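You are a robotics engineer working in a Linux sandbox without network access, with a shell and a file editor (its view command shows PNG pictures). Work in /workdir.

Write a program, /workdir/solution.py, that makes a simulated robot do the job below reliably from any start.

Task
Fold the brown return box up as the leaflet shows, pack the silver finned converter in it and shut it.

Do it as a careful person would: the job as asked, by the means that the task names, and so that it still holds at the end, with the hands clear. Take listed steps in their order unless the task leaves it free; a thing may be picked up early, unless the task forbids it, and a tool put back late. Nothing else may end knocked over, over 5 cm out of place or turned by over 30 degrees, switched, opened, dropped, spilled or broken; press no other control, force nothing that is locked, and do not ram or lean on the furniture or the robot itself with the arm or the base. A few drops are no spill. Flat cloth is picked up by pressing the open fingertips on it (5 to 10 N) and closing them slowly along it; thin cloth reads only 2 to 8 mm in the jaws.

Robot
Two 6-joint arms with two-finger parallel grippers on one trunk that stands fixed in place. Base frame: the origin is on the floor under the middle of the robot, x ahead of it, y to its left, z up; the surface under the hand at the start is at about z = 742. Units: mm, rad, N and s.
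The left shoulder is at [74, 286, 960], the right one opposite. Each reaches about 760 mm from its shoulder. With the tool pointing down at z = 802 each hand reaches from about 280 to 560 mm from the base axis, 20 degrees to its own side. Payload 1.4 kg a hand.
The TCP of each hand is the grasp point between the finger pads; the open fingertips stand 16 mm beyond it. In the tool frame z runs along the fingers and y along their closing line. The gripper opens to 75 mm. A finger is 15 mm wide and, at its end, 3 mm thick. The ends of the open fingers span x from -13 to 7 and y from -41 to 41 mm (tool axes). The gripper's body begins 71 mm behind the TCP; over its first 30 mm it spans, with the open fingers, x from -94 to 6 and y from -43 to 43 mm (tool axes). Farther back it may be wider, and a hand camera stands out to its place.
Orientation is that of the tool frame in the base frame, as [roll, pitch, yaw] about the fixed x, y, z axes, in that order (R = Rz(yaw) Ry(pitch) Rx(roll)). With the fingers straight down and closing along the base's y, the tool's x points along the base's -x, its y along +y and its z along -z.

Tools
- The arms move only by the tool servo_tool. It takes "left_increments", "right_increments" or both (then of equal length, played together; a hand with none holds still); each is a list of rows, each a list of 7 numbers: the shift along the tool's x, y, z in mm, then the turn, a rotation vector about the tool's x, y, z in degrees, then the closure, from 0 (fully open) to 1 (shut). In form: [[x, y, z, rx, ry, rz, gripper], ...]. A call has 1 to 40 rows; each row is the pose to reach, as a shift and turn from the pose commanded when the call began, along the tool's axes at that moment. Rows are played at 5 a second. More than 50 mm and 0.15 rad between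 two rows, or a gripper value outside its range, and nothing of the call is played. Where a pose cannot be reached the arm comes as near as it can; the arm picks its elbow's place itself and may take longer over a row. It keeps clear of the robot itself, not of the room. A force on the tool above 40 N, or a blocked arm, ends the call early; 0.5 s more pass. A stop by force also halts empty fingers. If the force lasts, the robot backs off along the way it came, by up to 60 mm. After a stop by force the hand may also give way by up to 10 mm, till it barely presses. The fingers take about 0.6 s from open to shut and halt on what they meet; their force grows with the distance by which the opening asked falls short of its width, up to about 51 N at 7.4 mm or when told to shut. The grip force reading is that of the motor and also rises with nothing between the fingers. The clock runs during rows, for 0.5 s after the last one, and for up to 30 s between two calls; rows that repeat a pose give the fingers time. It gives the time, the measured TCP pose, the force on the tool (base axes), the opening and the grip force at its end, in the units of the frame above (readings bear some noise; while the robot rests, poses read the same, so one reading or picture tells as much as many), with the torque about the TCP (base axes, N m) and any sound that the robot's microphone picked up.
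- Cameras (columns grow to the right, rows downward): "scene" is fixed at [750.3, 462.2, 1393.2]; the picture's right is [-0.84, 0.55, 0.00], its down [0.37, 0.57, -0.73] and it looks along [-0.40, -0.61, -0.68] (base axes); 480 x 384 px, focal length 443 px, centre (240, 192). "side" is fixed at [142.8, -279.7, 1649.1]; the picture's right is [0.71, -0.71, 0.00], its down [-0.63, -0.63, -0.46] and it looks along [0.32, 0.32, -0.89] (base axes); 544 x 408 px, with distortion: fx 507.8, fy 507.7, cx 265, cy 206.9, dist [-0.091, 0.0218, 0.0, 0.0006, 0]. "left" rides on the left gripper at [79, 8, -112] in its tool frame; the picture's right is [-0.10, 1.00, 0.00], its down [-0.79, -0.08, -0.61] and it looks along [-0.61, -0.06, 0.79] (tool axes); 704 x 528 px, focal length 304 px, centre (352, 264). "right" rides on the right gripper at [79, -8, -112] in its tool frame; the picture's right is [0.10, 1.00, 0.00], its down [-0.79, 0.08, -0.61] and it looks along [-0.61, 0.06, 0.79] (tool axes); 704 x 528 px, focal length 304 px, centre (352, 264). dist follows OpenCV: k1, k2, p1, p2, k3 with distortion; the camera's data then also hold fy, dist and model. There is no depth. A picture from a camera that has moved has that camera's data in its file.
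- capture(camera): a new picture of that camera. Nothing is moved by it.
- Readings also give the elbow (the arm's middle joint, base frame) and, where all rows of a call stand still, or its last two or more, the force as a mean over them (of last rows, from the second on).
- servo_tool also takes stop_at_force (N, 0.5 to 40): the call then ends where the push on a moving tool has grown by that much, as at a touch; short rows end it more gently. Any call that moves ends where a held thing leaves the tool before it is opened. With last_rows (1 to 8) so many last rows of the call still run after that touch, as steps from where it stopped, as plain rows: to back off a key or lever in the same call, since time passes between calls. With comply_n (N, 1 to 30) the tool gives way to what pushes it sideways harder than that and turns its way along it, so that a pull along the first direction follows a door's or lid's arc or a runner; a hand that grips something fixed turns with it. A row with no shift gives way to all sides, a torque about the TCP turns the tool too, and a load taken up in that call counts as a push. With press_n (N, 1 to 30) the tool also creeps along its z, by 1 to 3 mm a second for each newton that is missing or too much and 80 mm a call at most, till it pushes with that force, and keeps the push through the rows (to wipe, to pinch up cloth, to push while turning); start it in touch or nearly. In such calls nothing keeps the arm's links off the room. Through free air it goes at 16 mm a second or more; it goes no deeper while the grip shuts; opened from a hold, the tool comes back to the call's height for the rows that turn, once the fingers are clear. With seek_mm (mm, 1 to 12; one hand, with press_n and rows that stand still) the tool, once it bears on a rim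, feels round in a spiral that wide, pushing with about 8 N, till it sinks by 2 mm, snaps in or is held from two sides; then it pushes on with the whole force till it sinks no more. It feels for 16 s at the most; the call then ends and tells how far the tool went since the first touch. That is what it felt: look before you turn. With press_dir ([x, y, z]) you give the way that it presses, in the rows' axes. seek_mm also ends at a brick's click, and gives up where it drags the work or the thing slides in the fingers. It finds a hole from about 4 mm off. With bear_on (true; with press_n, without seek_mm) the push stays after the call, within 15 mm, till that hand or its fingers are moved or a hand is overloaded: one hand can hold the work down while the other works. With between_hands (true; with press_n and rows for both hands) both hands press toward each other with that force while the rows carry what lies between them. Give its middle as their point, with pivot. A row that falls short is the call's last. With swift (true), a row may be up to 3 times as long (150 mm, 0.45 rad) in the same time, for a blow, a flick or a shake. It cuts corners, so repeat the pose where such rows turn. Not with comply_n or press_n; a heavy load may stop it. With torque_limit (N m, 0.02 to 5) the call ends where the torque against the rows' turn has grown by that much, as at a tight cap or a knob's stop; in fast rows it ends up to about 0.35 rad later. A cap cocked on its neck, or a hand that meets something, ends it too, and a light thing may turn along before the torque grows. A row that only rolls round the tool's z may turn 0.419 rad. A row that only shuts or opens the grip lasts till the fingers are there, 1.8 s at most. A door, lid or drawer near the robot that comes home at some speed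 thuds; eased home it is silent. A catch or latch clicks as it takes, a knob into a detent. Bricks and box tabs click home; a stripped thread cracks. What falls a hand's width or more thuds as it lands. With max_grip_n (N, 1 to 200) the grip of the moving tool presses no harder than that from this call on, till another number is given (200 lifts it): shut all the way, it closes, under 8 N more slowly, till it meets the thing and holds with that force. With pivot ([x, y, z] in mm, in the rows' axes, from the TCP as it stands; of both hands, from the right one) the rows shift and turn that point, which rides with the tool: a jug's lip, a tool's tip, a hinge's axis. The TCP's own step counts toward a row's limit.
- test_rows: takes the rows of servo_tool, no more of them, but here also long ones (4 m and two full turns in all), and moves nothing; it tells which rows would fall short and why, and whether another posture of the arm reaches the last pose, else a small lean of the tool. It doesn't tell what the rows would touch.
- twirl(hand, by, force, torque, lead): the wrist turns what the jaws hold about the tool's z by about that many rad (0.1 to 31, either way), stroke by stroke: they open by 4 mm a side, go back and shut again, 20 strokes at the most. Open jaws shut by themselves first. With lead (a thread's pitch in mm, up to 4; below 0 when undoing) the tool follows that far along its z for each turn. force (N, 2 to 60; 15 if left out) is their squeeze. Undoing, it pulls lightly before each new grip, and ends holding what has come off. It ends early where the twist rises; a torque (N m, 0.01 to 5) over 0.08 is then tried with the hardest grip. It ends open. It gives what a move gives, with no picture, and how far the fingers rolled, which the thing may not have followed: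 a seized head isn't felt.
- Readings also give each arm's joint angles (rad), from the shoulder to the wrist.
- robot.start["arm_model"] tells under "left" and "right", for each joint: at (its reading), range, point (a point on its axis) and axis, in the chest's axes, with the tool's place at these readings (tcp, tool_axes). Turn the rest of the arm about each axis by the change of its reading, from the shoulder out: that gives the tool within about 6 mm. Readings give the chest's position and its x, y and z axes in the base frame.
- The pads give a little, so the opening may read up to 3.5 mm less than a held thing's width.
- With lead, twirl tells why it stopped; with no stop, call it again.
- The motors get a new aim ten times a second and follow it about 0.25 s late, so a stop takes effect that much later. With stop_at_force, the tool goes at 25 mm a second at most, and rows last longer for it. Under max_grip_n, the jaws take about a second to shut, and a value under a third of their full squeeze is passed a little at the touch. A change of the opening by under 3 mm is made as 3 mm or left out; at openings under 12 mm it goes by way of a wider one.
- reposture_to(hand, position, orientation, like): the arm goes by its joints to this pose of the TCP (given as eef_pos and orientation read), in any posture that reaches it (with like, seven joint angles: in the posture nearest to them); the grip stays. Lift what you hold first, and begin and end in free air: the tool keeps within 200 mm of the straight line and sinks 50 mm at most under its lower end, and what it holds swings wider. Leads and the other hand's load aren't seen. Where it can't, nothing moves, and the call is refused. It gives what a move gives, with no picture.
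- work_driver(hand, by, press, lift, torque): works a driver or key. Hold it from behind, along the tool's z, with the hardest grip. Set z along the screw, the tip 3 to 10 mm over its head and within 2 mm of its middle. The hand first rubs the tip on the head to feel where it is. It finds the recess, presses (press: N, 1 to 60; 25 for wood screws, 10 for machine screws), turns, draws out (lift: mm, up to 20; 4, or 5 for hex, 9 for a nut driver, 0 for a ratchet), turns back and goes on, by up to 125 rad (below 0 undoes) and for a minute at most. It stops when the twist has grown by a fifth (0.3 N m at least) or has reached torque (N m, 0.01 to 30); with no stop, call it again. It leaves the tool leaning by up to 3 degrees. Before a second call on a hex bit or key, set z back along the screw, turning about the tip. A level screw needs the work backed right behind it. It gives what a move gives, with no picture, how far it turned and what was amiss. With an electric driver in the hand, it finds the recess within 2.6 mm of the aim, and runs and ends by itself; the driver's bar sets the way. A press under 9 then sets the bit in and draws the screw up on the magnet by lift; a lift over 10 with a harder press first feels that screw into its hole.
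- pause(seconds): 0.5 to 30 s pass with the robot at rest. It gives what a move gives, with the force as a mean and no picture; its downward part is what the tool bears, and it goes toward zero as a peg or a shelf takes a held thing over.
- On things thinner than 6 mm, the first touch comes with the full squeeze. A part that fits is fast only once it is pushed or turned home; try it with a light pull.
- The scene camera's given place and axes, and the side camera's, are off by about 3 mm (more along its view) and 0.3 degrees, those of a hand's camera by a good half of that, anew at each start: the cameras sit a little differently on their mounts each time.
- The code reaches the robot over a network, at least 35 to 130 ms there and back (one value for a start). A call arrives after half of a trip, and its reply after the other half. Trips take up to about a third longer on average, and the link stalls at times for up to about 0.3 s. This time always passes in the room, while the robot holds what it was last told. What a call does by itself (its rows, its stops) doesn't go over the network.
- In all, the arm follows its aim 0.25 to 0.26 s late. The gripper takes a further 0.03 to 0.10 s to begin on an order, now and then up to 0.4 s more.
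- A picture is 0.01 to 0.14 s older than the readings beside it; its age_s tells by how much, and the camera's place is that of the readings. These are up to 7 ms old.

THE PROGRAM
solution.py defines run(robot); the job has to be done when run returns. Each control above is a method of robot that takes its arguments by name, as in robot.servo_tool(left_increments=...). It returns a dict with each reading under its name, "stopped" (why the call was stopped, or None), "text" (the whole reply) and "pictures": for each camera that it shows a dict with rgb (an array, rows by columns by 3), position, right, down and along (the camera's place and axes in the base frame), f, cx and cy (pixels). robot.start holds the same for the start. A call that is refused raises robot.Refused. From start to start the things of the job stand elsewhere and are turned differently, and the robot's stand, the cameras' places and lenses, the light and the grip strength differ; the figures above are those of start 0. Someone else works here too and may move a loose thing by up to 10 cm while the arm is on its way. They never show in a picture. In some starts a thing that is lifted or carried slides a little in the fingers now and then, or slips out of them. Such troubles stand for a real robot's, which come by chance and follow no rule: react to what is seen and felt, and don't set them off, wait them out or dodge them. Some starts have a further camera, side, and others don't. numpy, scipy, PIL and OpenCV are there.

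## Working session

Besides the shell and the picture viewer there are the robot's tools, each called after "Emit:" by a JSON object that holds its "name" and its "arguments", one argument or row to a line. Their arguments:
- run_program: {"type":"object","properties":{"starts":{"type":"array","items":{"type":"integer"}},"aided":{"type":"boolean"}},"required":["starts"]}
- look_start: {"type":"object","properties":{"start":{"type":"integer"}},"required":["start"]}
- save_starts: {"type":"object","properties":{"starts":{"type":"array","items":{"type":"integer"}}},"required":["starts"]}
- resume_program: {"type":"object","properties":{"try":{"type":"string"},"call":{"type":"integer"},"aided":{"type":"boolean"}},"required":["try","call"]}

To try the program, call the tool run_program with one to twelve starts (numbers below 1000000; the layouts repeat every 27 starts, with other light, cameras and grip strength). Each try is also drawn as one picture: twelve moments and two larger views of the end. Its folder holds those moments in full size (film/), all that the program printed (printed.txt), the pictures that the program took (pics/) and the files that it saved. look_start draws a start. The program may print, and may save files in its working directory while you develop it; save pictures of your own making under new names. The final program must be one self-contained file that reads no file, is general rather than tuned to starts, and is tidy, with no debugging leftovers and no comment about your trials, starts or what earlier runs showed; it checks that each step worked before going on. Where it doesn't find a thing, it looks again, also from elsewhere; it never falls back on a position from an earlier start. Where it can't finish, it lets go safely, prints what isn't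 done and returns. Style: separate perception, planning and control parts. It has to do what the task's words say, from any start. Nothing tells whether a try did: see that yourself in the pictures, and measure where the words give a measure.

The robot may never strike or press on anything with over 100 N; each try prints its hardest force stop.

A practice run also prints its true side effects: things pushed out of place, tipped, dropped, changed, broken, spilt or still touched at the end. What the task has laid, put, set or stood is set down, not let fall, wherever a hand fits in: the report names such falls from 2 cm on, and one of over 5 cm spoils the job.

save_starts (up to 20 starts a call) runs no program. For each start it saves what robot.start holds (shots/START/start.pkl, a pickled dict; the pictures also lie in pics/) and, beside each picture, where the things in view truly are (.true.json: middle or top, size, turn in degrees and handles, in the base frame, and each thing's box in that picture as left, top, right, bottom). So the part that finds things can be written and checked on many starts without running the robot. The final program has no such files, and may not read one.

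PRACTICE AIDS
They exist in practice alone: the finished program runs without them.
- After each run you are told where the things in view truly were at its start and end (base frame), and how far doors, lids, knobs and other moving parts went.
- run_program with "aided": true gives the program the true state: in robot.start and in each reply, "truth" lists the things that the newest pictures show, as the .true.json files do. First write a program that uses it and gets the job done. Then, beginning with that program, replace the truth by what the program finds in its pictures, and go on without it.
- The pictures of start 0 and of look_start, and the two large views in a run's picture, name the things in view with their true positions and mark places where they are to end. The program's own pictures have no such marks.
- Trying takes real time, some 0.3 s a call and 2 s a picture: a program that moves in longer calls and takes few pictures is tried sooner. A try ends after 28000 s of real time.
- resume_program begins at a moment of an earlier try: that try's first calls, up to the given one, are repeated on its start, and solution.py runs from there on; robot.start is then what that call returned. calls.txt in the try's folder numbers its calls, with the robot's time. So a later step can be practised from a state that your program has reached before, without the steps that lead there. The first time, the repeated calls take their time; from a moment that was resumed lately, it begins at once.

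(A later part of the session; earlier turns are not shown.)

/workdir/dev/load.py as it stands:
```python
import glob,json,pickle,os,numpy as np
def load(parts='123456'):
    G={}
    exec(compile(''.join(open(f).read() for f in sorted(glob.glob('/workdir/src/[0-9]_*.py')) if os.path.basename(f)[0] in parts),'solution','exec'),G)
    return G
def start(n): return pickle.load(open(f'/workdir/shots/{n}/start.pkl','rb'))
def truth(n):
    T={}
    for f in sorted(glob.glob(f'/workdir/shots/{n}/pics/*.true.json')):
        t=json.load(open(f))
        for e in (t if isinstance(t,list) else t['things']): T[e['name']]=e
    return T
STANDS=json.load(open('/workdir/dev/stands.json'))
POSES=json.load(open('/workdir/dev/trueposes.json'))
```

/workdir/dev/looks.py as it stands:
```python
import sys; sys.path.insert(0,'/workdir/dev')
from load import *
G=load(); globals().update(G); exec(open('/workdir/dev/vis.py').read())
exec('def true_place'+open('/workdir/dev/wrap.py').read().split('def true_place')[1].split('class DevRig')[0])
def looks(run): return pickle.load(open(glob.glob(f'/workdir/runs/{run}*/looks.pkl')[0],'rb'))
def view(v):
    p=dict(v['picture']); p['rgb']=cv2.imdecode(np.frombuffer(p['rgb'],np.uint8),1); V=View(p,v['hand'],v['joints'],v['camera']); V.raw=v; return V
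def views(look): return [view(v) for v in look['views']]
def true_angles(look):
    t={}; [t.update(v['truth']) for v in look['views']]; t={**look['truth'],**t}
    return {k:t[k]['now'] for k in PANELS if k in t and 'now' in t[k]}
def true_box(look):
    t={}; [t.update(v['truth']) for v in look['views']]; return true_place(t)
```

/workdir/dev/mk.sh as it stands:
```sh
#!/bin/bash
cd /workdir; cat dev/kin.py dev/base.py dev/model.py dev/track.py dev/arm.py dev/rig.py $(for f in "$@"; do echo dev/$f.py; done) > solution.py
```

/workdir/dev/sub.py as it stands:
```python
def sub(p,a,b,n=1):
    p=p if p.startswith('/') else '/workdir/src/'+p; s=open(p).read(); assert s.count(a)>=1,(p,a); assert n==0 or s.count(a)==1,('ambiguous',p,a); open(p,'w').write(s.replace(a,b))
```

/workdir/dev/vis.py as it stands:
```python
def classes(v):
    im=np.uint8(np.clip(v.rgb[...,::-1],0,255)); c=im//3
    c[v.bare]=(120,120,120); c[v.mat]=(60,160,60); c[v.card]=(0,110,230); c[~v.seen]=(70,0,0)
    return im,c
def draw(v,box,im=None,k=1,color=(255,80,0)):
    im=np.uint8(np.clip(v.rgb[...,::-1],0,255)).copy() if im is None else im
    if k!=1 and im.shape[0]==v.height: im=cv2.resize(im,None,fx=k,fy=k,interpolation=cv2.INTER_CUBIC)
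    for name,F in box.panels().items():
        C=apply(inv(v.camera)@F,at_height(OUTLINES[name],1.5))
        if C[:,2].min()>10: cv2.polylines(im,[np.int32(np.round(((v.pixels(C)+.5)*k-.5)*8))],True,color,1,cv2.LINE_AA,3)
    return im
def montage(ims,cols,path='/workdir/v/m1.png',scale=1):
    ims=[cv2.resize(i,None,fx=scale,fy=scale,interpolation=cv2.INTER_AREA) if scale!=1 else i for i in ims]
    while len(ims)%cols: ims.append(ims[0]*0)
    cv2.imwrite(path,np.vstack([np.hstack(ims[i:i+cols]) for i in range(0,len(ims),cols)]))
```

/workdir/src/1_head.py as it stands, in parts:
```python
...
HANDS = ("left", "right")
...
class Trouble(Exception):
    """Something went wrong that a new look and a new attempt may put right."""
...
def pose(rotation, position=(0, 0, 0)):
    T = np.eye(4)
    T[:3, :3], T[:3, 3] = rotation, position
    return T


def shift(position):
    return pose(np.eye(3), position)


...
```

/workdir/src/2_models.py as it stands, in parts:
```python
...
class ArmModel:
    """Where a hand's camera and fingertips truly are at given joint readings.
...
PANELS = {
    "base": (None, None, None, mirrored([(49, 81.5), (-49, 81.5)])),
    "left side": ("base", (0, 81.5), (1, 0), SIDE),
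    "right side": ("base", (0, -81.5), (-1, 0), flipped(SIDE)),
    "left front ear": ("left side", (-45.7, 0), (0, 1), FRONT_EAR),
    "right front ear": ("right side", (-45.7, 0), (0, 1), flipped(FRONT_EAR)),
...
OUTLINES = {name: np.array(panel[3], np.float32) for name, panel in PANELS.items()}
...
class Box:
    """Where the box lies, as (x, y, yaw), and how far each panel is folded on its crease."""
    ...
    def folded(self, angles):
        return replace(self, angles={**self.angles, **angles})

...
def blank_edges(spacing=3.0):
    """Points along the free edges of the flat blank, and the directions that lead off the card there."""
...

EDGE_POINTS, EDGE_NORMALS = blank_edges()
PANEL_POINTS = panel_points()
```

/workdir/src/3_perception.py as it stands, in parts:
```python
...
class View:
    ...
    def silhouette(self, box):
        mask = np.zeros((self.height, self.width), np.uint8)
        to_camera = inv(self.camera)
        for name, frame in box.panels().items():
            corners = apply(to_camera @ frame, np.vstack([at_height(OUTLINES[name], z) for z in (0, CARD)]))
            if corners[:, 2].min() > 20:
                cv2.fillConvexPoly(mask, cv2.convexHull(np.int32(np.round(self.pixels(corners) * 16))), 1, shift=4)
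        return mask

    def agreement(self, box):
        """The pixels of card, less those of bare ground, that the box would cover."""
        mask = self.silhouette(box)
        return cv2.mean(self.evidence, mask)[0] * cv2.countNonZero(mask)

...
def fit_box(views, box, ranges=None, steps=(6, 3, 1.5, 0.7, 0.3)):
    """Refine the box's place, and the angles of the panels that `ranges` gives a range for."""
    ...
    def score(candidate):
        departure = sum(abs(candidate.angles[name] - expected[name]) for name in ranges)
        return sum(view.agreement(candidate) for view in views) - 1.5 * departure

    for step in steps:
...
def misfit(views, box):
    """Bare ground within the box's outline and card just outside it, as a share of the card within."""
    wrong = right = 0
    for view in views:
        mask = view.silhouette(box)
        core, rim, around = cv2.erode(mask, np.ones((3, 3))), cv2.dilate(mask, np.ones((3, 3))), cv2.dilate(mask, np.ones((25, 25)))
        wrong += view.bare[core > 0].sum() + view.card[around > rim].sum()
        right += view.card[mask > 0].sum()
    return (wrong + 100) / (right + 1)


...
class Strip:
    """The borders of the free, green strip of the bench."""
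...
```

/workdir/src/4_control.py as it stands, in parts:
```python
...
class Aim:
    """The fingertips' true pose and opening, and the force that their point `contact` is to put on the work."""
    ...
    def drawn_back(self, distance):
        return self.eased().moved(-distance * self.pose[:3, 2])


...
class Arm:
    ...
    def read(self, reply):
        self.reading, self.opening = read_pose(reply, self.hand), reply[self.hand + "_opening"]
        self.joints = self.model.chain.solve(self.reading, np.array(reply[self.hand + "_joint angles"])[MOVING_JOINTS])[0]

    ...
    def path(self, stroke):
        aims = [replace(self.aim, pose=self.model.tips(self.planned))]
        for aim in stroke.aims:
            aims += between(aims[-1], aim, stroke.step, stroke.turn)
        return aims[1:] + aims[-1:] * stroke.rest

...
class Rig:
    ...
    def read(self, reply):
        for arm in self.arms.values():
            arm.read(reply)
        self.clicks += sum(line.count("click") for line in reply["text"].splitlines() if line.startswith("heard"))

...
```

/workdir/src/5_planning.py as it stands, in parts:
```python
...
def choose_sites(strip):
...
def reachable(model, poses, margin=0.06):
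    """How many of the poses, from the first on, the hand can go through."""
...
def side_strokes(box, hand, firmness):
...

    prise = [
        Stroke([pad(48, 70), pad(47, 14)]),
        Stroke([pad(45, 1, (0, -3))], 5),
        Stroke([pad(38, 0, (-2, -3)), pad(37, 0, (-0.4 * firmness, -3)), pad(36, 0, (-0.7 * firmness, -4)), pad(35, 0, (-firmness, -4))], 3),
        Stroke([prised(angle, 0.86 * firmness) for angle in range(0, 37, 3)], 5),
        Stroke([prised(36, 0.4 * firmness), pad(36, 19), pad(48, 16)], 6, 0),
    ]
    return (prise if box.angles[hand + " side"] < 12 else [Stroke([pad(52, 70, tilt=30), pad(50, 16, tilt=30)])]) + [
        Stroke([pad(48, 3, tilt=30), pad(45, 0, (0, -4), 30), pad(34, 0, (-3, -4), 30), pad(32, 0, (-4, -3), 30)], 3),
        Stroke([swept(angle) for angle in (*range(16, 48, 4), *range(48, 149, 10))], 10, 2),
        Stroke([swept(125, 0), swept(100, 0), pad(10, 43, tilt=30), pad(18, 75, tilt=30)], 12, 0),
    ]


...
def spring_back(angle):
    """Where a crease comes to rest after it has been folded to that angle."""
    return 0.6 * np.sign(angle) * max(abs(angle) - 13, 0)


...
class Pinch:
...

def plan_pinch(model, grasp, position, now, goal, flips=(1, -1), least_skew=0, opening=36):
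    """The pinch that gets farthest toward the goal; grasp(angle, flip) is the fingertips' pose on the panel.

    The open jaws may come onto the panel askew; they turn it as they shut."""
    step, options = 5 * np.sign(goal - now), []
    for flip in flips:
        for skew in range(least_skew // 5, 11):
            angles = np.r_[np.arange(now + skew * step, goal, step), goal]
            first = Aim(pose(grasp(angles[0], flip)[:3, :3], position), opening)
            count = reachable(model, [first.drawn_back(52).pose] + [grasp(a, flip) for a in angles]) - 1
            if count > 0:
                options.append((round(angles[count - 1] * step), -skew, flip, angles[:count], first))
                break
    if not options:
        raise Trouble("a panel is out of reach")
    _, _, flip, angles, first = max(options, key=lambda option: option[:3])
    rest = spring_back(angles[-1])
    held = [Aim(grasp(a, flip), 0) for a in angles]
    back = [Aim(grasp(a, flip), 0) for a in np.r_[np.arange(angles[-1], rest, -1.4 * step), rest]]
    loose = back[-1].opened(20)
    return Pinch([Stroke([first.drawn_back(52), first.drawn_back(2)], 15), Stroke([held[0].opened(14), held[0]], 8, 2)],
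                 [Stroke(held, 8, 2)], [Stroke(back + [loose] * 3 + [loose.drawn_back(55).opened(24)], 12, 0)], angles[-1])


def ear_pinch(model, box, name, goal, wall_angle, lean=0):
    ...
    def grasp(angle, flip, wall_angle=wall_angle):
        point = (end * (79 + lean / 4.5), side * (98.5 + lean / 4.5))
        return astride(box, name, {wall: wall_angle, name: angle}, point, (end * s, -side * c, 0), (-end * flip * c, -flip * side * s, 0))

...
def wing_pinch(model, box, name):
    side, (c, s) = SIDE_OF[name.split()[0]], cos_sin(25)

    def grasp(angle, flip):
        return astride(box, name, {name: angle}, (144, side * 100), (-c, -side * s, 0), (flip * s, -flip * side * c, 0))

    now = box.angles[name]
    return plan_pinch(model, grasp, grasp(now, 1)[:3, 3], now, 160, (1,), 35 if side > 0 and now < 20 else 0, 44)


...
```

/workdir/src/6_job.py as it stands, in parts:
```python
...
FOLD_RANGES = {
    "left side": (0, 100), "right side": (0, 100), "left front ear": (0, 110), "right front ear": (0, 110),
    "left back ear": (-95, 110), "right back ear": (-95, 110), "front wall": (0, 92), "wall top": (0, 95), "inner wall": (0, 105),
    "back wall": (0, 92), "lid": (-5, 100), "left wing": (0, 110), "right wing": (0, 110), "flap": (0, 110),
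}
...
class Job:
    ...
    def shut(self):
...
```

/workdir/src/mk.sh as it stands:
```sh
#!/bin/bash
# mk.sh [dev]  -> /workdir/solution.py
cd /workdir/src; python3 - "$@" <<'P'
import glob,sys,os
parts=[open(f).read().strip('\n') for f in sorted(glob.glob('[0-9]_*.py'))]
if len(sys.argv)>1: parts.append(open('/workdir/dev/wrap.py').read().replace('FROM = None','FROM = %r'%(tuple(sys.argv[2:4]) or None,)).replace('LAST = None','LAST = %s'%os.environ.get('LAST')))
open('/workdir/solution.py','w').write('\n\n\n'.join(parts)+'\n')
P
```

View /workdir/v/m1.png

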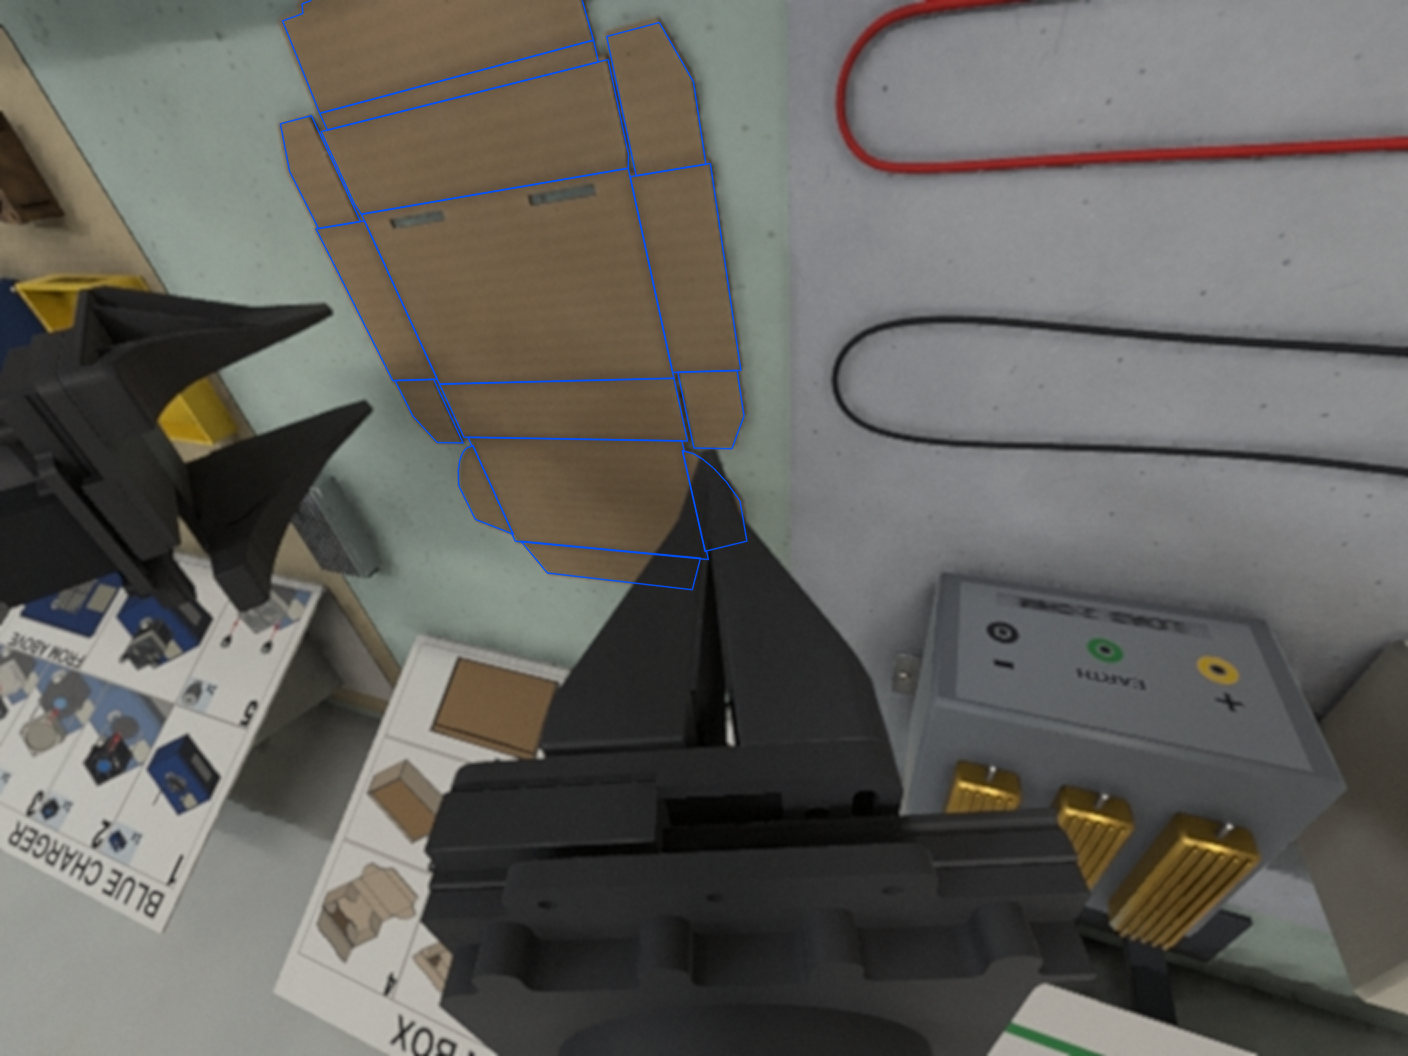

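```bash
cd /workdir; cat > /tmp/e.py <<'E'
import sys; sys.path.insert(0,'/workdir/dev')
from sub import sub
sub('3_perception.py','''1, shift=4)
        return mask
''','''1, shift=4)
        return cv2.erode(mask, np.ones((3, 3)))
''')
sub('3_perception.py','''        departure = sum(abs(candidate.angles[name] - expected[name]) for name in ranges)
        return sum(view.agreement(candidate) for view in views) - 1.5 * departure
''','''        departure = sum(abs(candidate.angles[name] - expected[name]) * CARRIED_AREA[name] for name in ranges)
        return sum(view.agreement(candidate) for view in views) - departure / 400
''')
sub('3_perception.py','''        core, rim, around = cv2.erode(mask, np.ones((3, 3))), cv2.dilate(mask, np.ones((3, 3))), cv2.dilate(mask, np.ones((25, 25)))
        wrong += view.bare[core > 0].sum() + view.card[around > rim].sum()
''','''        rim, around = cv2.dilate(mask, np.ones((5, 5))), cv2.dilate(mask, np.ones((27, 27)))
        wrong += view.bare[mask > 0].sum() + view.card[around > rim].sum()
''')
sub('2_models.py','''EDGE_POINTS, EDGE_NORMALS = blank_edges()
''','''def carried_area(name):
    """The area of a panel and of all that hangs on it."""
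    return cv2.contourArea(OUTLINES[name]) + sum(carried_area(child) for child, panel in PANELS.items() if panel[0] == name)


CARRIED_AREA = {name: carried_area(name) for name in PANELS}
EDGE_POINTS, EDGE_NORMALS = blank_edges()
''')
E
python3 /tmp/e.py
cat > dev/refit.py <<'E'
import sys,time
exec(open('/workdir/dev/looks.py').read())
for run in sys.argv[1:]:
  for i,l in enumerate(looks(run)):
    if l['kind']!='look': continue
    vs=[v for v in views(l) if v.hand not in l['holds']]
    if not vs: continue
    b=Box(*l['before']); ta=true_angles(l); tp=true_box(l)
    if '065' in run: b=b.folded({'left side':0 if i<2 else 69})
    t0=time.time(); f=fit_box(vs,b,{n:FOLD_RANGES[n] for n in l['watched']})
    print(run,i,[v.hand[0] for v in vs],tp is not None and np.round(f.place-tp,1),'%.2f'%misfit(vs,f),' '.join('%s %.0f>%.0f/%s'%(n,b.angles[n],f.angles[n],ta.get(n)) for n in l['watched']),'%.1fs'%(time.time()-t0))
E
python3 dev/refit.py 064 065
```

```text
064 1 ['l', 'r'] [ 3.8 -2.4 -0.7] 0.01  0.1s
064 5 ['l', 'r'] [ 3.8 -1.4 -0.7] 0.01  0.1s
064 9 ['l', 'r'] [ 4.2 -1.4 -0.9] 0.01  0.1s
064 10 ['l', 'r'] [ 4.1 -0.6 -0.4] 0.01  0.2s
064 11 ['l', 'r'] [ 4.1 -0.2 -0.8] 0.01  0.1s
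064 12 ['l'] [ 4.4 -1.3 -0.4] 0.01 left side 0>0/0.4 0.1s
064 13 ['l'] [ 4.4 -1.6 -0.4] 0.01 left side 0>0/0.4 0.1s
064 14 ['l'] [ 4.5 -0.3 -0.4] 0.01 left side 69>69/70.2 0.1s
064 15 ['r'] [ 5.9 -1.5 -1. ] 0.01 right side 0>3/0.3 0.2s
064 16 ['r'] [ 5.7 -1.3 -0.7] 0.01 right side 0>2/0.3 0.1s
064 17 ['r'] [ 4.9 -2.6 -0.7] 0.01 right side 69>17/6.1 0.2s
064 18 ['l', 'r'] [ 5.7 -1.6 -1. ] 0.01 right side 0>4/4.3 0.3s
064 19 ['r'] [ 5.7 -1.2 -1. ] 0.01 right side 1>4/4.3 0.1s
064 20 ['r'] [ 5.4 -0.5 -0.8] 0.01 right side 3>4/4.3 0.2s
064 21 ['l', 'r'] [ 5.  -2.  -0.6] 0.01 right side 0>5/4.6 0.4s
064 22 ['r'] [ 5.7 -1.7 -0.6] 0.01 right side 3>3/4.6 0.1s
064 23 ['r'] [ 5.3 -1.3 -0.5] 0.01 right side 1>2/4.6 0.2s
064 24 ['l', 'r'] [ 5.1 -2.  -0.7] 0.01 right side 0>7/6.2 0.3s
065 0 ['l'] [ 4.4 -0.8 -0.3] 0.01 left side 0>4/0.4 0.1s
065 1 ['l'] [ 4.5 -1.  -0.4] 0.01 left side 0>0/0.4 0.1s
065 2 ['l'] [ 4.3  0.4 -0.4] 0.01 left side 69>12/0.7 0.1s
065 3 ['l'] [ 4.   0.2 -0.9] 0.01 left side 69>12/0.8 0.1s
065 4 ['l'] [ 4.3 -0.1 -0.9] 0.01 left side 69>11/0.7 0.1s
065 5 ['l'] [ 4.2  0.2 -0.6] 0.01 left side 69>10/0.7 0.2s
```

```bash
cd /workdir; cat > /tmp/e.py <<'E'
import sys; sys.path.insert(0,'/workdir/dev')
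from sub import sub
sub('3_perception.py','''        departure = sum(abs(candidate.angles[name] - expected[name]) * CARRIED_AREA[name] for name in ranges)
        return sum(view.agreement(candidate) for view in views) - departure / 400
''','''        surprise = sum(np.log1p(abs(candidate.angles[name] - expected[name]) / 25) * CARRIED_AREA[name] for name in ranges)
        return sum(view.agreement(candidate) for view in views) - surprise / 14
''')
sub('5_planning.py','''box.angles[hand + " side"] < 12''','''box.angles[hand + " side"] < 16''')
E
python3 /tmp/e.py; python3 dev/refit.py 064 065 | tail -14; src/mk.sh dev 064_start1 2
```

```text
064 17 ['r'] [ 5.2 -2.  -0.9] 0.01 right side 69>14/6.1 0.2s
064 18 ['l', 'r'] [ 5.7 -1.6 -1. ] 0.01 right side 0>4/4.3 0.3s
064 19 ['r'] [ 5.7 -1.2 -1. ] 0.01 right side 1>4/4.3 0.1s
064 20 ['r'] [ 5.4 -0.5 -0.8] 0.01 right side 3>4/4.3 0.2s
064 21 ['l', 'r'] [ 5.  -2.  -0.6] 0.01 right side 0>5/4.6 0.4s
064 22 ['r'] [ 5.7 -1.7 -0.6] 0.01 right side 3>3/4.6 0.2s
064 23 ['r'] [ 5.3 -1.3 -0.5] 0.01 right side 1>1/4.6 0.2s
064 24 ['l', 'r'] [ 5.1 -2.  -0.7] 0.01 right side 0>7/6.2 0.3s
065 0 ['l'] [ 4.4 -0.8 -0.3] 0.01 left side 0>4/0.4 0.2s
065 1 ['l'] [ 4.5 -1.  -0.4] 0.01 left side 0>0/0.4 0.2s
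065 2 ['l'] [ 4.3 -0.4 -0.3] 0.01 left side 69>9/0.7 0.1s
065 3 ['l'] [ 4.3 -0.5 -0.8] 0.01 left side 69>9/0.8 0.2s
065 4 ['l'] [ 4.3 -0.8 -0.8] 0.01 left side 69>8/0.7 0.2s
065 5 ['l'] [ 4.2 -0.1 -0.6] 0.01 left side 69>9/0.7 0.1s
```

Emit:
{"name": "resume_program", "arguments": {
  "try": "064_start1",
  "call": 182,
  "aided": true
}}

```text
start 1: the program ran to its end; ended at 626 s after 141 calls; force stops 0; side effects: none; picture: runs/066_start1/film.png
truly, at the start (base frame, mm): brown return box middle [386.0, 92.0, 741.0], turned -77.0 degrees; silver finned converter middle [328.0, -132.0, 752.0], turned 17.0 degrees; brown return box inside top [387.0, 93.0, 743.0], turned -77.0 degrees; brown return box left side middle [364.0, 191.0, 741.0], turned to 0.0 degrees (shut 90.0, open 0.0); brown return box left front ear middle [296.0, 175.0, 741.0], turned to -0.0 degrees (shut 90.0, open 0.0); brown return box right front ear middle [340.0, -21.0, 741.0], turned to -0.0 degrees (shut 90.0, open 0.0); brown return box left back ear middle [430.0, 205.0, 741.0], turned to 0.0 degrees (shut 90.0, open 0.0); brown return box front wall middle [319.0, 77.0, 741.0], turned to -0.0 degrees (shut 90.0, open 0.0); brown return box wall top middle [297.0, 73.0, 741.0], turned to -0.0 degrees (shut 90.0, open 0.0); brown return box back wall middle [452.0, 107.0, 741.0], turned to 0.0 degrees (shut 90.0, open 0.0); brown return box inner wall middle [276.0, 68.0, 741.0], turned to 0.0 degrees (shut 90.0, open 0.0); brown return box right side middle [408.0, -6.0, 741.0], turned to 0.0 degrees (shut 90.0, open 0.0); brown return box left lid wing middle [497.0, 209.0, 741.0], turned to 0.0 degrees (shut 90.0, open 0.0); brown return box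 lid middle [514.0, 121.0, 741.0], turned to 0.0 degrees (shut 90.0, open 0.0); burnt fan middle [279.0, -280.0, 754.0], turned -96.0 degrees; tray middle [410.0, -260.0, 754.0], turned -90.0 degrees
truly, at the end (base frame, mm): brown return box middle [352.0, 91.0, 743.0], turned -85.0 degrees; silver finned converter middle [555.0, -154.0, 752.0], turned 1.0 degrees; brown return box inside top [353.0, 91.0, 745.0], turned -85.0 degrees; brown return box right side middle [359.0, 5.0, 764.0], turned to 76.1 degrees (shut 90.0, open 0.0); brown return box left side middle [344.0, 184.0, 757.0], turned to 53.8 degrees (shut 90.0, open 0.0); brown return box left front ear middle [297.0, 161.0, 771.0], turned to 84.3 degrees (shut 90.0, open 0.0); brown return box right front ear middle [309.0, 24.0, 769.0], turned to 84.5 degrees (shut 90.0, open 0.0); brown return box right back ear middle [417.0, -8.0, 759.0], turned to -59.1 degrees (shut 90.0, open 0.0); brown return box left back ear middle [411.0, 190.0, 756.0], turned to -1.4 degrees (shut 90.0, open 0.0); black test lead middle [395.0, 373.0, 744.0]; brown return box left lid wing middle [477.0, 192.0, 742.0], turned to 0.9 degrees (shut 90.0, open 0.0); brown return box right lid wing middle [493.0, 13.0, 746.0], turned to 0.5 degrees (shut 90.0, open 0.0); brown return box front wall middle [284.0, 85.0, 743.0], turned to 0.3 degrees (shut 90.0, open 0.0); brown return box wall top middle [261.0, 83.0, 743.0], turned to -0.0 degrees (shut 90.0, open 0.0); brown return box back wall middle [420.0, 97.0, 743.0], turned to -0.1 degrees (shut 90.0, open 0.0); tray middle [410.0, -260.0, 754.0], turned -90.0 degrees
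truly, parts that move: brown return box left side turns from 90 (shut) to 0 (open) degrees: 0 at the start, -0.1 to 136 on the way, 53.8 at the end; brown return box left front ear turns from 90 (shut) to 0 (open) degrees: -0 at the start, -3.3 to 159.5 on the way, 84.3 at the end; brown return box right front ear turns from 90 (shut) to 0 (open) degrees: -0 at the start, -1.7 to 159.6 on the way, 84.5 at the end; brown return box left back ear turns from 90 (shut) to 0 (open) degrees: 0 at the start, -3.9 to 0.9 on the way, -1.4 at the end; brown return box front wall turns from 90 (shut) to 0 (open) degrees: -0 at the start, -0 to 2 on the way, 0.3 at the end; brown return box wall top turns from 90 (shut) to 0 (open) degrees: -0 at the start, -0 to -0 on the way, -0 at the end; brown return box back wall turns from 90 (shut) to 0 (open) degrees: 0 at the start, -6.1 to 4.4 on the way, -0.1 at the end; brown return box inner wall turns from 90 (shut) to 0 (open) degrees: 0 at the start, 0 to 0 on the way, -0 at the end
) [364.1, 92.7, 5.0] misfit 0.01 err [5.1, -1.3, -0.7] rs 0/0 
  look 4 (call 207) [364.4, 92.4, 5.2] misfit 0.01 err [5.4, -1.6, -0.5] rs 0/0 
  look 5 (call 218) [364.4, 91.7, 5.2] misfit 0.01 err [5.4, -1.3, -0.5] rs 69/70 
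== 4 fold up the right side: ok, attempts 1, call 218, t 381
  look 6 (call 223) [364.4, 91.4, 5.0] misfit 0.01 err [5.2, -1.6, -0.7] rs 69/70 rfe 0/-1 
  look 7 (call 226) [364.4, 91.4, 5.0] misfit 0.01 err [5.4, -1.6, -0.7] rs 69/70 rfe 0/-1 
  look 8 (call 233) [365.1, 91.0, 5.2] misfit 0.01 err [5.5, -1.0, -0.8] rs 69/70 rfe 88/85 
== 5 fold in the right front ear: ok, attempts 1, call 233, t 419
  look 9 (call 240) [365.4, 91.7, 5.5] misfit 0.01 err [5.6, -0.3, -0.4] rs 69/82 rbe -67/-74 
== 6 prop the right side on its back ear: ok, attempts 1, call 240, t 446
  look 10 (call 246) [363.2, 89.5, 4.8] misfit 0.01 err [3.8, -2.3, -0.5] ls 69/70 lfe 0/-1 
  look 11 (call 249) [362.4, 92.0, 4.5] misfit 0.01 err [4.4, -0.0, -0.4] ls 69/70 rs 69/83 lfe 0/-1 
  look 12 (call 256) [360.6, 92.7, 4.5] misfit 0.01 err [4.6, -1.1, -0.4] ls 69/70 rs 69/83 lfe 88/85 
== 7 fold in the left front ear: ok, attempts 1, call 256, t 490
Trying to prop the left side on its back ear: the fingers missed the card.
  look 13 (call 269) [361.4, 91.5, 4.5] misfit 0.01 err [5.6, -1.1, -0.8] ls 59/60 lbe 0/-2 
  look 14 (call 271) [360.7, 90.0, 4.8] misfit 0.00 err [4.9, -2.6, -0.5] ls 57/60 lbe 0/-2 
  look 15 (call 274) [359.2, 92.3, 4.8] misfit 0.01 err [4.4, -0.3, 0.1] ls 60/60 rs 69/82 lbe 0/-2 
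Trying to prop the left side on its back ear: the fingers missed the card.
  look 16 (call 287) [360.4, 91.3, 4.5] misfit 0.01 err [6.4, -0.7, -0.4] ls 54/55 lbe -2/-1 
  look 17 (call 289) [359.3, 89.8, 4.5] misfit 0.00 err [5.3, -2.2, -0.4] ls 52/55 lbe -2/-1 
  look 18 (call 292) [357.8, 91.6, 4.5] misfit 0.01 err [4.8, -0.4, 0.1] ls 55/55 rs 69/82 lbe -2/-1 
Trying to prop the left side on its back ear: the fingers missed the card.
  look 19 (call 305) [357.8, 89.8, 4.5] misfit 0.01 err [5.0, -1.0, -0.8] ls 54/55 lbe -2/-0 
  look 20 (call 307) [357.8, 87.6, 4.9] misfit 0.00 err [5.0, -3.2, -0.4] ls 51/55 lbe -2/-0 
  look 21 (call 310) [356.3, 89.6, 4.9] misfit 0.01 err [4.7, -1.0, -0.4] ls 54/55 rs 69/82 lbe 1/-0 
Trying to prop the left side on its back ear: the fingers missed the card.
  look 22 (call 323) [357.8, 89.9, 4.9] misfit 0.01 err [5.8, -0.9, -0.2] ls 53/54 lbe 1/-1 
== 8 prop the left side on its back ear: FAILED, attempts 3, call 323, t 626
```

```bash
cd /workdir; head -8 runs/066_start1/printed.txt; awk '$1>=226 && $1<=290' runs/066_start1/trace.txt | cut -c1-190; ls runs/066_start1/film runs/066_start1/pics | head -60
```

```text
  look 0 (call 184) [363.3, 90.9, 4.9] misfit 0.01 err [4.7, -1.3, -0.4] ls 0/0 
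  look 1 (call 187) [363.3, 91.2, 5.0] misfit 0.01 err [4.7, -1.0, -0.2] ls 0/0 
  look 2 (call 198) [363.3, 92.7, 5.2] misfit 0.01 err [4.3, -0.7, -0.3] ls 69/70 
== 3 fold up the left side: ok, attempts 1, call 198, t 338
  look 3 (call 204) [364.1, 92.7, 5.0] misfit 0.01 err [5.1, -1.3, -0.7] rs 0/0 
  look 4 (call 207) [364.4, 92.4, 5.2] misfit 0.01 err [5.4, -1.6, -0.5] rs 0/0 
  look 5 (call 218) [364.4, 91.7, 5.2] misfit 0.01 err [5.4, -1.3, -0.5] rs 69/70 
== 4 fold up the right side: ok, attempts 1, call 218, t 381
227 r aim (-79 -97 69) is (-78 -98 68) open 35.0 F[0.2 -0.3 -0.1] o[-1.6 0.1 15.9] | [359.0, 93.0, 5.7] ls70 rs70
228 r aim (-79 -88 19) is (-76 -88 22) open 35.0 F[2.0 3.0 0.4] o[-3.0 -0.3 16.4] | [359.0, 93.0, 5.7] ls70 rs70
229 r aim (-77 -73 20) is (-77 -74 23) open 2.0 F[-1.0 -1.8 0.8] o[-2.5 -0.3 16.1] | [359.8, 92.0, 5.9] ls70 rs79 rfe20
230 r aim (-14 -73 20) is (-14 -73 22) open 2.0 F[2.8 1.9 0.7] o[-2.4 -0.6 17.3] | [359.6, 92.0, 6.0] ls70 rs80 rfe160 bw-4 lid3
231 r aim (-47 -61 78) is (-50 -61 74) open 23.0 F[0.1 -0.5 -1.5] o[-2.0 0.0 15.9] | [359.6, 92.0, 6.0] ls70 rs70 rfe85
232 r aim (-24 -164 165) is (-24 -162 163) open 0.0 F[0.5 1.2 -0.2] o[-3.0 0.7 16.3] | [359.6, 92.0, 6.0] ls70 rs70 rfe85
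234 r aim (79 -89 69) is (81 -90 72) open 35.0 F[-1.3 -2.5 -0.4] o[-2.0 0.3 16.0] | [359.6, 92.0, 6.0] ls70 rs70 rfe85
235 r aim (79 -88 19) is (78 -89 23) open 35.0 F[-1.4 -0.9 0.9] o[-2.7 -0.2 16.1] | [359.6, 92.0, 6.0] ls70 rs70 rfe85
236 r aim (75 -99 18) is (74 -99 22) open 2.0 F[-1.4 0.2 1.6] o[-1.7 0.0 15.7] | [359.6, 92.0, 6.0] ls70 rs86 rfe85 rbe-30 bw4
237 r aim (24 -108 18) is (24 -108 24) open 2.2 F[0.6 0.0 2.0] o[-2.3 0.3 16.6] | [359.8, 92.0, 5.9] ls70 rs82 rfe85 rbe-129 bw-6 lid4
238 r aim (57 -115 72) is (54 -117 69) open 23.0 F[-0.7 -0.4 -1.4] o[-2.3 -0.5 16.3] | [359.8, 92.0, 5.9] ls70 rs82 rfe85 rbe-74
239 r aim (-25 -163 165) is (-25 -163 164) open 0.0 F[0.6 1.5 0.6] o[-2.9 0.0 16.4] | [359.8, 92.0, 5.9] ls70 rs82 rfe85 rbe-74
241 l aim (150 70 3) is (147 72 2) open 38.9 F[-6.1 0.5 2.9] o[2.2 1.5 1.0] | [360.0, 92.0, 5.7] ls70 rs79 rfe85 rbe-74
242 l aim (150 70 3) is (147 71 2) open 38.9 F[-0.9 0.5 0.7] o[1.8 0.7 0.2] | [360.0, 92.0, 5.7] ls70 rs79 rfe85 rbe-74
243 l aim (141 94 105) is (139 94 100) open 38.9 F[-3.5 0.5 -1.3] o[2.4 1.6 0.7] | [359.4, 91.8, 5.3] ls70 rs76 rfe85 rbe-72
244 l aim (6 165 165) is (6 163 164) open 0.0 F[0.8 -0.7 -0.1] o[1.2 1.3 -0.3] | [359.4, 91.8, 5.3] ls70 rs76 rfe85 rbe-72
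245 r aim (150 -72 70) is (150 -74 73) open 40.0 F[2.2 -0.2 0.7] o[1.5 -0.8 -0.8] | [359.4, 91.8, 5.3] ls70 rs76 rfe85 rbe-72
247 r aim (150 -72 14) is (151 -71 19) open 40.0 F[7.5 4.1 -0.8] o[0.0 0.7 0.1] | [359.4, 91.8, 5.3] ls70 rs76 rfe85 rbe-72
248 r aim (150 -72 3) is (147 -73 3) open 39.8 F[-1.4 -1.3 14.0] o[2.0 -0.2 -0.2] | [358.0, 92.0, 4.9] ls70 rs83 rfe85 rbe-68
250 l aim (-79 96 69) is (-80 96 70) open 36.1 F[0.6 0.4 0.0] o[-0.3 -1.4 14.8] | [358.0, 92.0, 4.9] ls70 rs83 rbe-68
251 l aim (-79 88 19) is (-79 87 20) open 36.1 F[1.0 0.2 0.8] o[-0.7 -0.7 15.0] | [358.0, 92.0, 4.9] ls70 rs83 rfe85 rbe-68
252 l aim (-74 68 21) is (-77 68 21) open 2.0 F[-0.9 1.1 -0.3] o[-0.5 -0.1 14.1] | [357.0, 95.2, 4.2] ls80 rs83 lfe32 rfe85 rbe-66
253 l aim (-14 73 20) is (-11 72 21) open 2.0 F[-0.2 0.3 -0.1] o[-0.5 0.2 14.6] | [356.1, 93.7, 5.1] ls80 lfe160 rfe85 rbe-66 bw-5 lid4
254 l aim (-47 61 78) is (-48 61 76) open 23.0 F[-0.4 0.0 -1.6] o[-0.8 -0.6 13.9] | [356.0, 93.6, 5.0] ls70 rs83 lfe85 rfe85 rbe-66
255 l aim (3 165 165) is (0 166 165) open 0.0 F[-0.5 -1.5 -1.2] o[-1.2 -0.4 14.7] | [356.0, 93.8, 4.8] ls70 rs83 lfe85 rfe85 rbe-66
257 l aim (79 89 69) is (79 90 71) open 37.0 F[0.0 -0.1 -0.2] o[-0.4 -0.6 14.4] | [356.0, 93.8, 4.8] ls70 rs83 lfe85 rfe85 rbe-66
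258 l aim (79 88 19) is (80 89 26) open 37.0 F[0.1 0.0 1.9] o[0.6 0.7 13.3] | [356.0, 93.8, 4.8] ls69 rs83 lfe85 rbe-66
259 l aim (69 106 18) is (80 106 25) open 0.0 F[0.6 -0.7 1.8] o[0.1 -0.6 15.2] | [355.6, 92.6, 5.3] ls60 rs83 lfe85 rfe85 rbe-66
260 l aim (69 106 18) is (80 106 25) open 0.0 F[-0.5 0.0 1.9] o[0.0 -0.6 14.8] | [355.6, 92.6, 5.3] ls60 rs83 lfe85 rfe85 rbe-66
261 l aim (69 106 18) is (80 106 25) open 0.0 F[0.7 0.7 1.5] o[0.4 -1.5 14.4] | [355.4, 92.6, 5.3] ls60 rs83 lfe85 rfe85 rbe-66
262 l aim (69 107 105) is (68 110 101) open 0.0 F[-3.4 0.3 -2.2] o[0.2 -0.5 14.0] | [355.2, 92.4, 5.3] ls60 rs83 lfe85 rfe85 rbe-66
263 r aim (153 -74 3) is (149 -75 2) open 40.0 F[-5.9 -4.8 2.3] o[-0.8 -0.3 -0.3] | [355.8, 92.6, 5.3] ls60 rs83 lfe85 rfe85 rbe-66
264 r aim (153 -74 3) is (149 -75 2) open 40.0 F[0.7 -0.3 -0.2] o[-0.6 0.3 -0.6] | [355.8, 92.6, 5.3] ls60 rs83 lfe85 rfe85 rbe-66
265 r aim (145 -98 105) is (142 -97 100) open 40.0 F[-3.6 -1.6 -1.6] o[-0.6 0.1 -2.2] | [355.8, 92.6, 5.3] ls60 rs76 lfe85 rfe85 rbe-66
266 r aim (-23 -164 165) is (-23 -162 162) open 0.0 F[2.8 1.2 1.8] o[-0.4 -0.2 -0.2] | [355.8, 92.6, 5.3] ls60 rs76 lfe85 rfe85 rbe-66
267 l aim (3 165 165) is (3 165 162) open 0.0 F[1.5 0.8 -0.1] o[2.2 0.6 -0.2] | [355.8, 92.6, 5.3] ls60 rs76 lfe85 rfe85 rbe-66
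270 r aim (150 -72 70) is (151 -75 72) open 40.0 F[-3.5 -1.9 0.9] o[1.2 0.0 -1.0] | [355.8, 92.6, 5.3] ls60 rs76 lfe85 rfe85 rbe-66
272 r aim (150 -72 14) is (153 -76 17) open 40.0 F[0.1 -0.5 -0.4] o[1.1 -1.0 1.1] | [355.8, 92.6, 5.3] ls60 rs76 lfe85 rfe85 rbe-66
273 r aim (150 -72 3) is (150 -75 4) open 39.8 F[3.1 0.8 14.5] o[1.6 0.0 0.2] | [354.8, 92.6, 4.7] ls60 rs82 lfe85 rfe85 rbe-64
275 l aim (79 92 68) is (78 93 69) open 36.1 F[-1.1 0.5 0.3] o[0.1 -1.7 14.8] | [354.6, 92.6, 4.8] ls60 rs82 lfe85 rfe85 rbe-64
276 l aim (79 90 18) is (79 93 28) open 36.1 F[-0.7 0.9 2.9] o[0.2 -0.2 14.7] | [354.6, 92.6, 4.8] ls49 rs83 lfe85 rbe-64
277 l aim (71 103 18) is (72 111 21) open 0.0 F[0.2 0.1 1.3] o[0.3 -0.8 14.8] | [354.2, 92.0, 4.9] ls36 rs83 lfe84 rfe85 lbe-4 rbe-64
278 l aim (71 103 18) is (72 111 21) open 0.0 F[1.4 0.4 1.0] o[-0.2 -1.8 14.6] | [354.2, 92.0, 4.9] ls36 rs83 lfe84 lbe-4 rbe-64
279 l aim (71 103 18) is (72 111 21) open 0.0 F[0.7 0.7 1.6] o[-0.5 -1.3 14.1] | [354.2, 92.0, 4.9] ls36 rs83 lfe84 lbe-4 rbe-64
280 l aim (71 105 105) is (70 108 101) open 0.0 F[-3.4 0.7 -2.1] o[0.4 -1.2 14.3] | [354.2, 92.0, 4.9] ls55 rs83 lfe84 rfe85 rbe-64
281 r aim (151 -74 3) is (151 -78 3) open 40.0 F[9.0 6.4 -0.9] o[-0.2 1.0 -0.6] | [354.4, 92.0, 4.6] ls55 rs83 lfe84 rfe85 rbe-63
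282 r aim (151 -74 3) is (151 -78 3) open 40.0 F[3.5 1.2 -0.2] o[0.7 0.2 -1.0] | [354.2, 92.0, 4.6] ls55 rs83 lfe84 rfe85 rbe-63
283 r aim (143 -97 105) is (142 -97 99) open 40.0 F[-1.8 -0.2 -1.4] o[-0.8 1.0 -2.2] | [354.0, 92.0, 4.9] ls55 rs76 lfe84 rfe85 rbe-63
284 r aim (-24 -164 165) is (-22 -160 166) open 0.0 F[1.6 1.7 -0.3] o[0.2 -0.2 -0.5] | [354.0, 92.0, 4.9] ls55 rs76 lfe84 rfe85 rbe-63
285 l aim (4 165 165) is (4 165 163) open 0.0 F[-0.1 -0.9 -1.5] o[0.7 1.5 -0.4] | [354.0, 92.0, 4.9] ls55 rs76 lfe84 rfe85 rbe-63
288 r aim (150 -72 70) is (145 -78 73) open 40.0 F[-4.1 -2.3 0.1] o[-0.3 -0.5 -0.5] | [354.0, 92.0, 4.9] ls55 rs76 lfe84 rfe85 rbe-63
290 r aim (150 -72 14) is (148 -76 18) open 40.0 F[0.7 -0.3 0.8] o[-1.5 -0.1 -0.6] | [354.0, 92.0, 4.9] ls55 rs76 lfe84 rfe85 rbe-63
runs/066_start1/film:
00_306s.png
01_324s.png
02_360s.png
03_379s.png
04_400s.png
05_426s.png
06_478s.png
07_504s.png
08_532s.png
09_560s.png
10_621s.png
11_626s.png

runs/066_start1/pics:
216_right.json
216_right.png
218_left.json
218_left.png
221_left.json
221_left.png
233_left.json
233_left.png
240_right.json
240_right.png
243_right.json
243_right.png
256_right.json
256_right.png
261_right.json
261_right.png
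264_right.json
264_right.png
272_right.json
272_right.png
280_right.json
280_right.png
287_left.json
287_left.png
290_left.json
290_left.png
298_left.json
298_left.png
311_right.json
311_right.png
312_left.json
312_left.png
314_left.json
314_left.png
317_left.json
317_left.png
330_right.json
330_right.png
331_left.json
331_left.png
333_left.json
333_left.png
337_left.json
337_left.png
350_right.json
```

```bash
cd /workdir; cat > /tmp/e.py <<'E'
import sys; sys.path.insert(0,'/workdir/dev')
from sub import sub
sub('5_planning.py','''    """The pinch that gets farthest toward the goal; grasp(angle, flip) is the fingertips' pose on the panel.

    The open jaws may come onto the panel askew; they turn it as they shut."""
    step, options = 5 * np.sign(goal - now), []
    for flip in flips:
        for skew in range(least_skew // 5, 11):
            angles = np.r_[np.arange(now + skew * step, goal, step), goal]
            first = Aim(pose(grasp(angles[0], flip)[:3, :3], position), opening)
            count = reachable(model, [first.drawn_back(52).pose] + [grasp(a, flip) for a in angles]) - 1
            if count > 0:
                options.append((round(angles[count - 1] * step), -skew, flip, angles[:count], first))
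                break
    if not options:
        raise Trouble("a panel is out of reach")
    _, _, flip, angles, first = max(options, key=lambda option: option[:3])
''','''    """A pinch that gets far toward the goal; grasp(angle, flip) is the fingertips' pose on the panel.

    Where the wrist needs it, the jaws come onto the panel askew and wider open; they turn it as they shut."""
    way, options = np.sign(goal - now), []
    step = 5 * way
    for flip in flips:
        for skew in range(least_skew, 46, 5):
            angles = np.r_[np.arange(now + skew * way, goal, step), goal]
            first = Aim(pose(grasp(angles[0], flip)[:3, :3], position) @ shift((skew / 6, 0, 0)), 36 + skew / 4)
            count = reachable(model, [first.drawn_back(52).pose] + [grasp(a, flip) for a in angles]) - 1
            if count > 0:
                options.append((angles[count - 1] * way - skew, flip, angles[:count], first))
                break
    if not options:
        raise Trouble("a panel is out of reach")
    _, flip, angles, first = max(options, key=lambda option: option[:2])
''')
sub('5_planning.py',', least_skew=0, opening=36):',', least_skew=0):')
sub('5_planning.py','35 if side > 0 and now < 20 else 0, 44)','35 if side > 0 and now < 20 else 0)')
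E
python3 /tmp/e.py; cat > /tmp/a.py <<'E'
import sys; sys.path.insert(0,'/workdir/dev')
from load import *
G=load(); globals().update(G)
S=start(1); M={h:ArmModel(S,h) for h in HANDS}
def show(n,p): print('   %s: open %.0f -> %.0f'%(n,(p.take[0].aims[0].opening-36)*4,p.angle),end='')
for yR in (-250,-200,-150,-100,-50):
    s=choose_sites(Strip(200,690,yR,yR+435)); print(yR,s.sides,s.front)
    for dyaw in (-6,0,6):
        b=Box(s.sides+(0,0,dyaw)).folded({'left side':69,'right side':69})
        for h in HANDS:
            show(h[0]+'f',ear_pinch(M[h],b,h+' front ear',160,80)); show(h[0]+'b',ear_pinch(M[h],b,h+' back ear',-130,88))
        b=Box(s.front+(0,0,dyaw)).folded({'left side':88,'right side':88,'left back ear':-60,'right back ear':-60})
        for h in HANDS:
            n=h+' back ear'; p=ear_pinch(M['left'],b,n,172,88,9); show(h[0]+'in',p)
            if p.angle<160: show('again',ear_pinch(M['left'],b.folded({n:spring_back(p.angle)}),n,172,88,9))
        print()
E
python3 /tmp/a.py
```

```text
-250 [362.  45.   0.] [365.  60.  90.]
   lf: open 40 -> 160   lb: open 0 -> -105   rf: open 5 -> 160   rb: open 25 -> -130   lin: open 0 -> 60   again: open 0 -> 172   rin: open 15 -> 172
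   lf: open 30 -> 160   lb: open 0 -> -95   rf: open 15 -> 160   rb: open 30 -> -130   lin: open 0 -> 70   again: open 0 -> 172   rin: open 5 -> 172
   lf: open 20 -> 160   lb: open 35 -> -130   rf: open 25 -> 160   rb: open 35 -> -130   lin: open 0 -> 80   again: open 0 -> 172   rin: open 0 -> 172
-200 [362.  92.   0.] [365.  62.  90.]
   lf: open 0 -> 100   lb: open 0 -> -110   rf: open 0 -> 160   rb: open 20 -> -130   lin: open 0 -> 60   again: open 0 -> 172   rin: open 15 -> 172
   lf: open 40 -> 160   lb: open 0 -> -105   rf: open 10 -> 160   rb: open 25 -> -130   lin: open 0 -> 70   again: open 0 -> 172   rin: open 10 -> 172
   lf: open 30 -> 160   lb: open 0 -> -100   rf: open 20 -> 160   rb: open 30 -> -130   lin: open 0 -> 80   again: open 0 -> 172   rin: open 0 -> 172
-150 [362.  92.   0.] [365.  62.  90.]
   lf: open 0 -> 100   lb: open 0 -> -110   rf: open 0 -> 160   rb: open 20 -> -130   lin: open 0 -> 60   again: open 0 -> 172   rin: open 15 -> 172
   lf: open 40 -> 160   lb: open 0 -> -105   rf: open 10 -> 160   rb: open 25 -> -130   lin: open 0 -> 70   again: open 0 -> 172   rin: open 10 -> 172
   lf: open 30 -> 160   lb: open 0 -> -100   rf: open 20 -> 160   rb: open 30 -> -130   lin: open 0 -> 80   again: open 0 -> 172   rin: open 0 -> 172
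-100 [362.  92.   0.] [365.  75.  90.]
   lf: open 0 -> 100   lb: open 0 -> -110   rf: open 0 -> 160   rb: open 20 -> -130   lin: open 0 -> 60   again: open 0 -> 172   rin: open 15 -> 172
   lf: open 40 -> 160   lb: open 0 -> -105   rf: open 10 -> 160   rb: open 25 -> -130   lin: open 0 -> 70   again: open 0 -> 172   rin: open 10 -> 172
   lf: open 30 -> 160   lb: open 0 -> -100   rf: open 20 -> 160   rb: open 30 -> -130   lin: open 0 -> 75   again: open 0 -> 172   rin: open 5 -> 172
-50 [362. 140.   0.] [365. 125.  90.]
   lf: open 0 -> 110   lb: open 0 -> -115   rf: open 0 -> 160   rb: open 15 -> -130   lin: open 0 -> 50   again: open 0 -> 172   rin: open 20 -> 172
   lf: open 0 -> 105   lb: open 0 -> -110   rf: open 5 -> 160   rb: open 20 -> -130   lin: open 0 -> 60   again: open 0 -> 172   rin: open 15 -> 172
   lf: open 40 -> 160   lb: open 0 -> -105   rf: open 15 -> 160   rb: open 30 -> -130   lin: open 0 -> 70   again: open 0 -> 172   rin: open 10 -> 172
```

```bash
cd /workdir; cat > /tmp/e.py <<'E'
import sys; sys.path.insert(0,'/workdir/dev')
from sub import sub
sub('5_planning.py','range(least_skew, 46, 5)','range(least_skew, 31 + least_skew // 2, 5)')
sub('5_planning.py','36 + skew / 4)','40 + skew / 6)')
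E
python3 /tmp/e.py; sed -i 's/opening-36)\*4/opening-40)*6/' /tmp/a.py; python3 /tmp/a.py | head -8; src/mk.sh dev 066_start1 7; head -3 runs/066_start1/calls.txt; tail -2 runs/066_start1/calls.txt
```

```text
-250 [362.  45.   0.] [365.  60.  90.]
   lf: open 0 -> 95   lb: open 0 -> -105   rf: open 5 -> 160   rb: open 25 -> -130   lin: open 0 -> 60   again: open 0 -> 172   rin: open 15 -> 172
   lf: open 30 -> 160   lb: open 0 -> -95   rf: open 15 -> 160   rb: open 30 -> -130   lin: open 0 -> 70   again: open 0 -> 172   rin: open 5 -> 172
   lf: open 20 -> 160   lb: open 0 -> -90   rf: open 25 -> 160   rb: open 0 -> -90   lin: open 0 -> 80   again: open 0 -> 172   rin: open 0 -> 172
-200 [362.  92.   0.] [365.  62.  90.]
   lf: open 0 -> 100   lb: open 0 -> -110   rf: open 0 -> 160   rb: open 20 -> -130   lin: open 0 -> 60   again: open 0 -> 172   rin: open 15 -> 172
   lf: open 0 -> 95   lb: open 0 -> -105   rf: open 10 -> 160   rb: open 25 -> -130   lin: open 0 -> 70   again: open 0 -> 172   rin: open 10 -> 172
   lf: open 30 -> 160   lb: open 0 -> -100   rf: open 20 -> 160   rb: open 30 -> -130   lin: open 0 -> 80   again: open 0 -> 172   rin: open 0 -> 172
1 2.0 s servo_tool
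2 4.0 s servo_tool
3 4.0 s capture
322 626.1 s capture
323 626.2 s capture
```

```bash
cd /workdir; src/mk.sh dev
```

```text
(no output)
```

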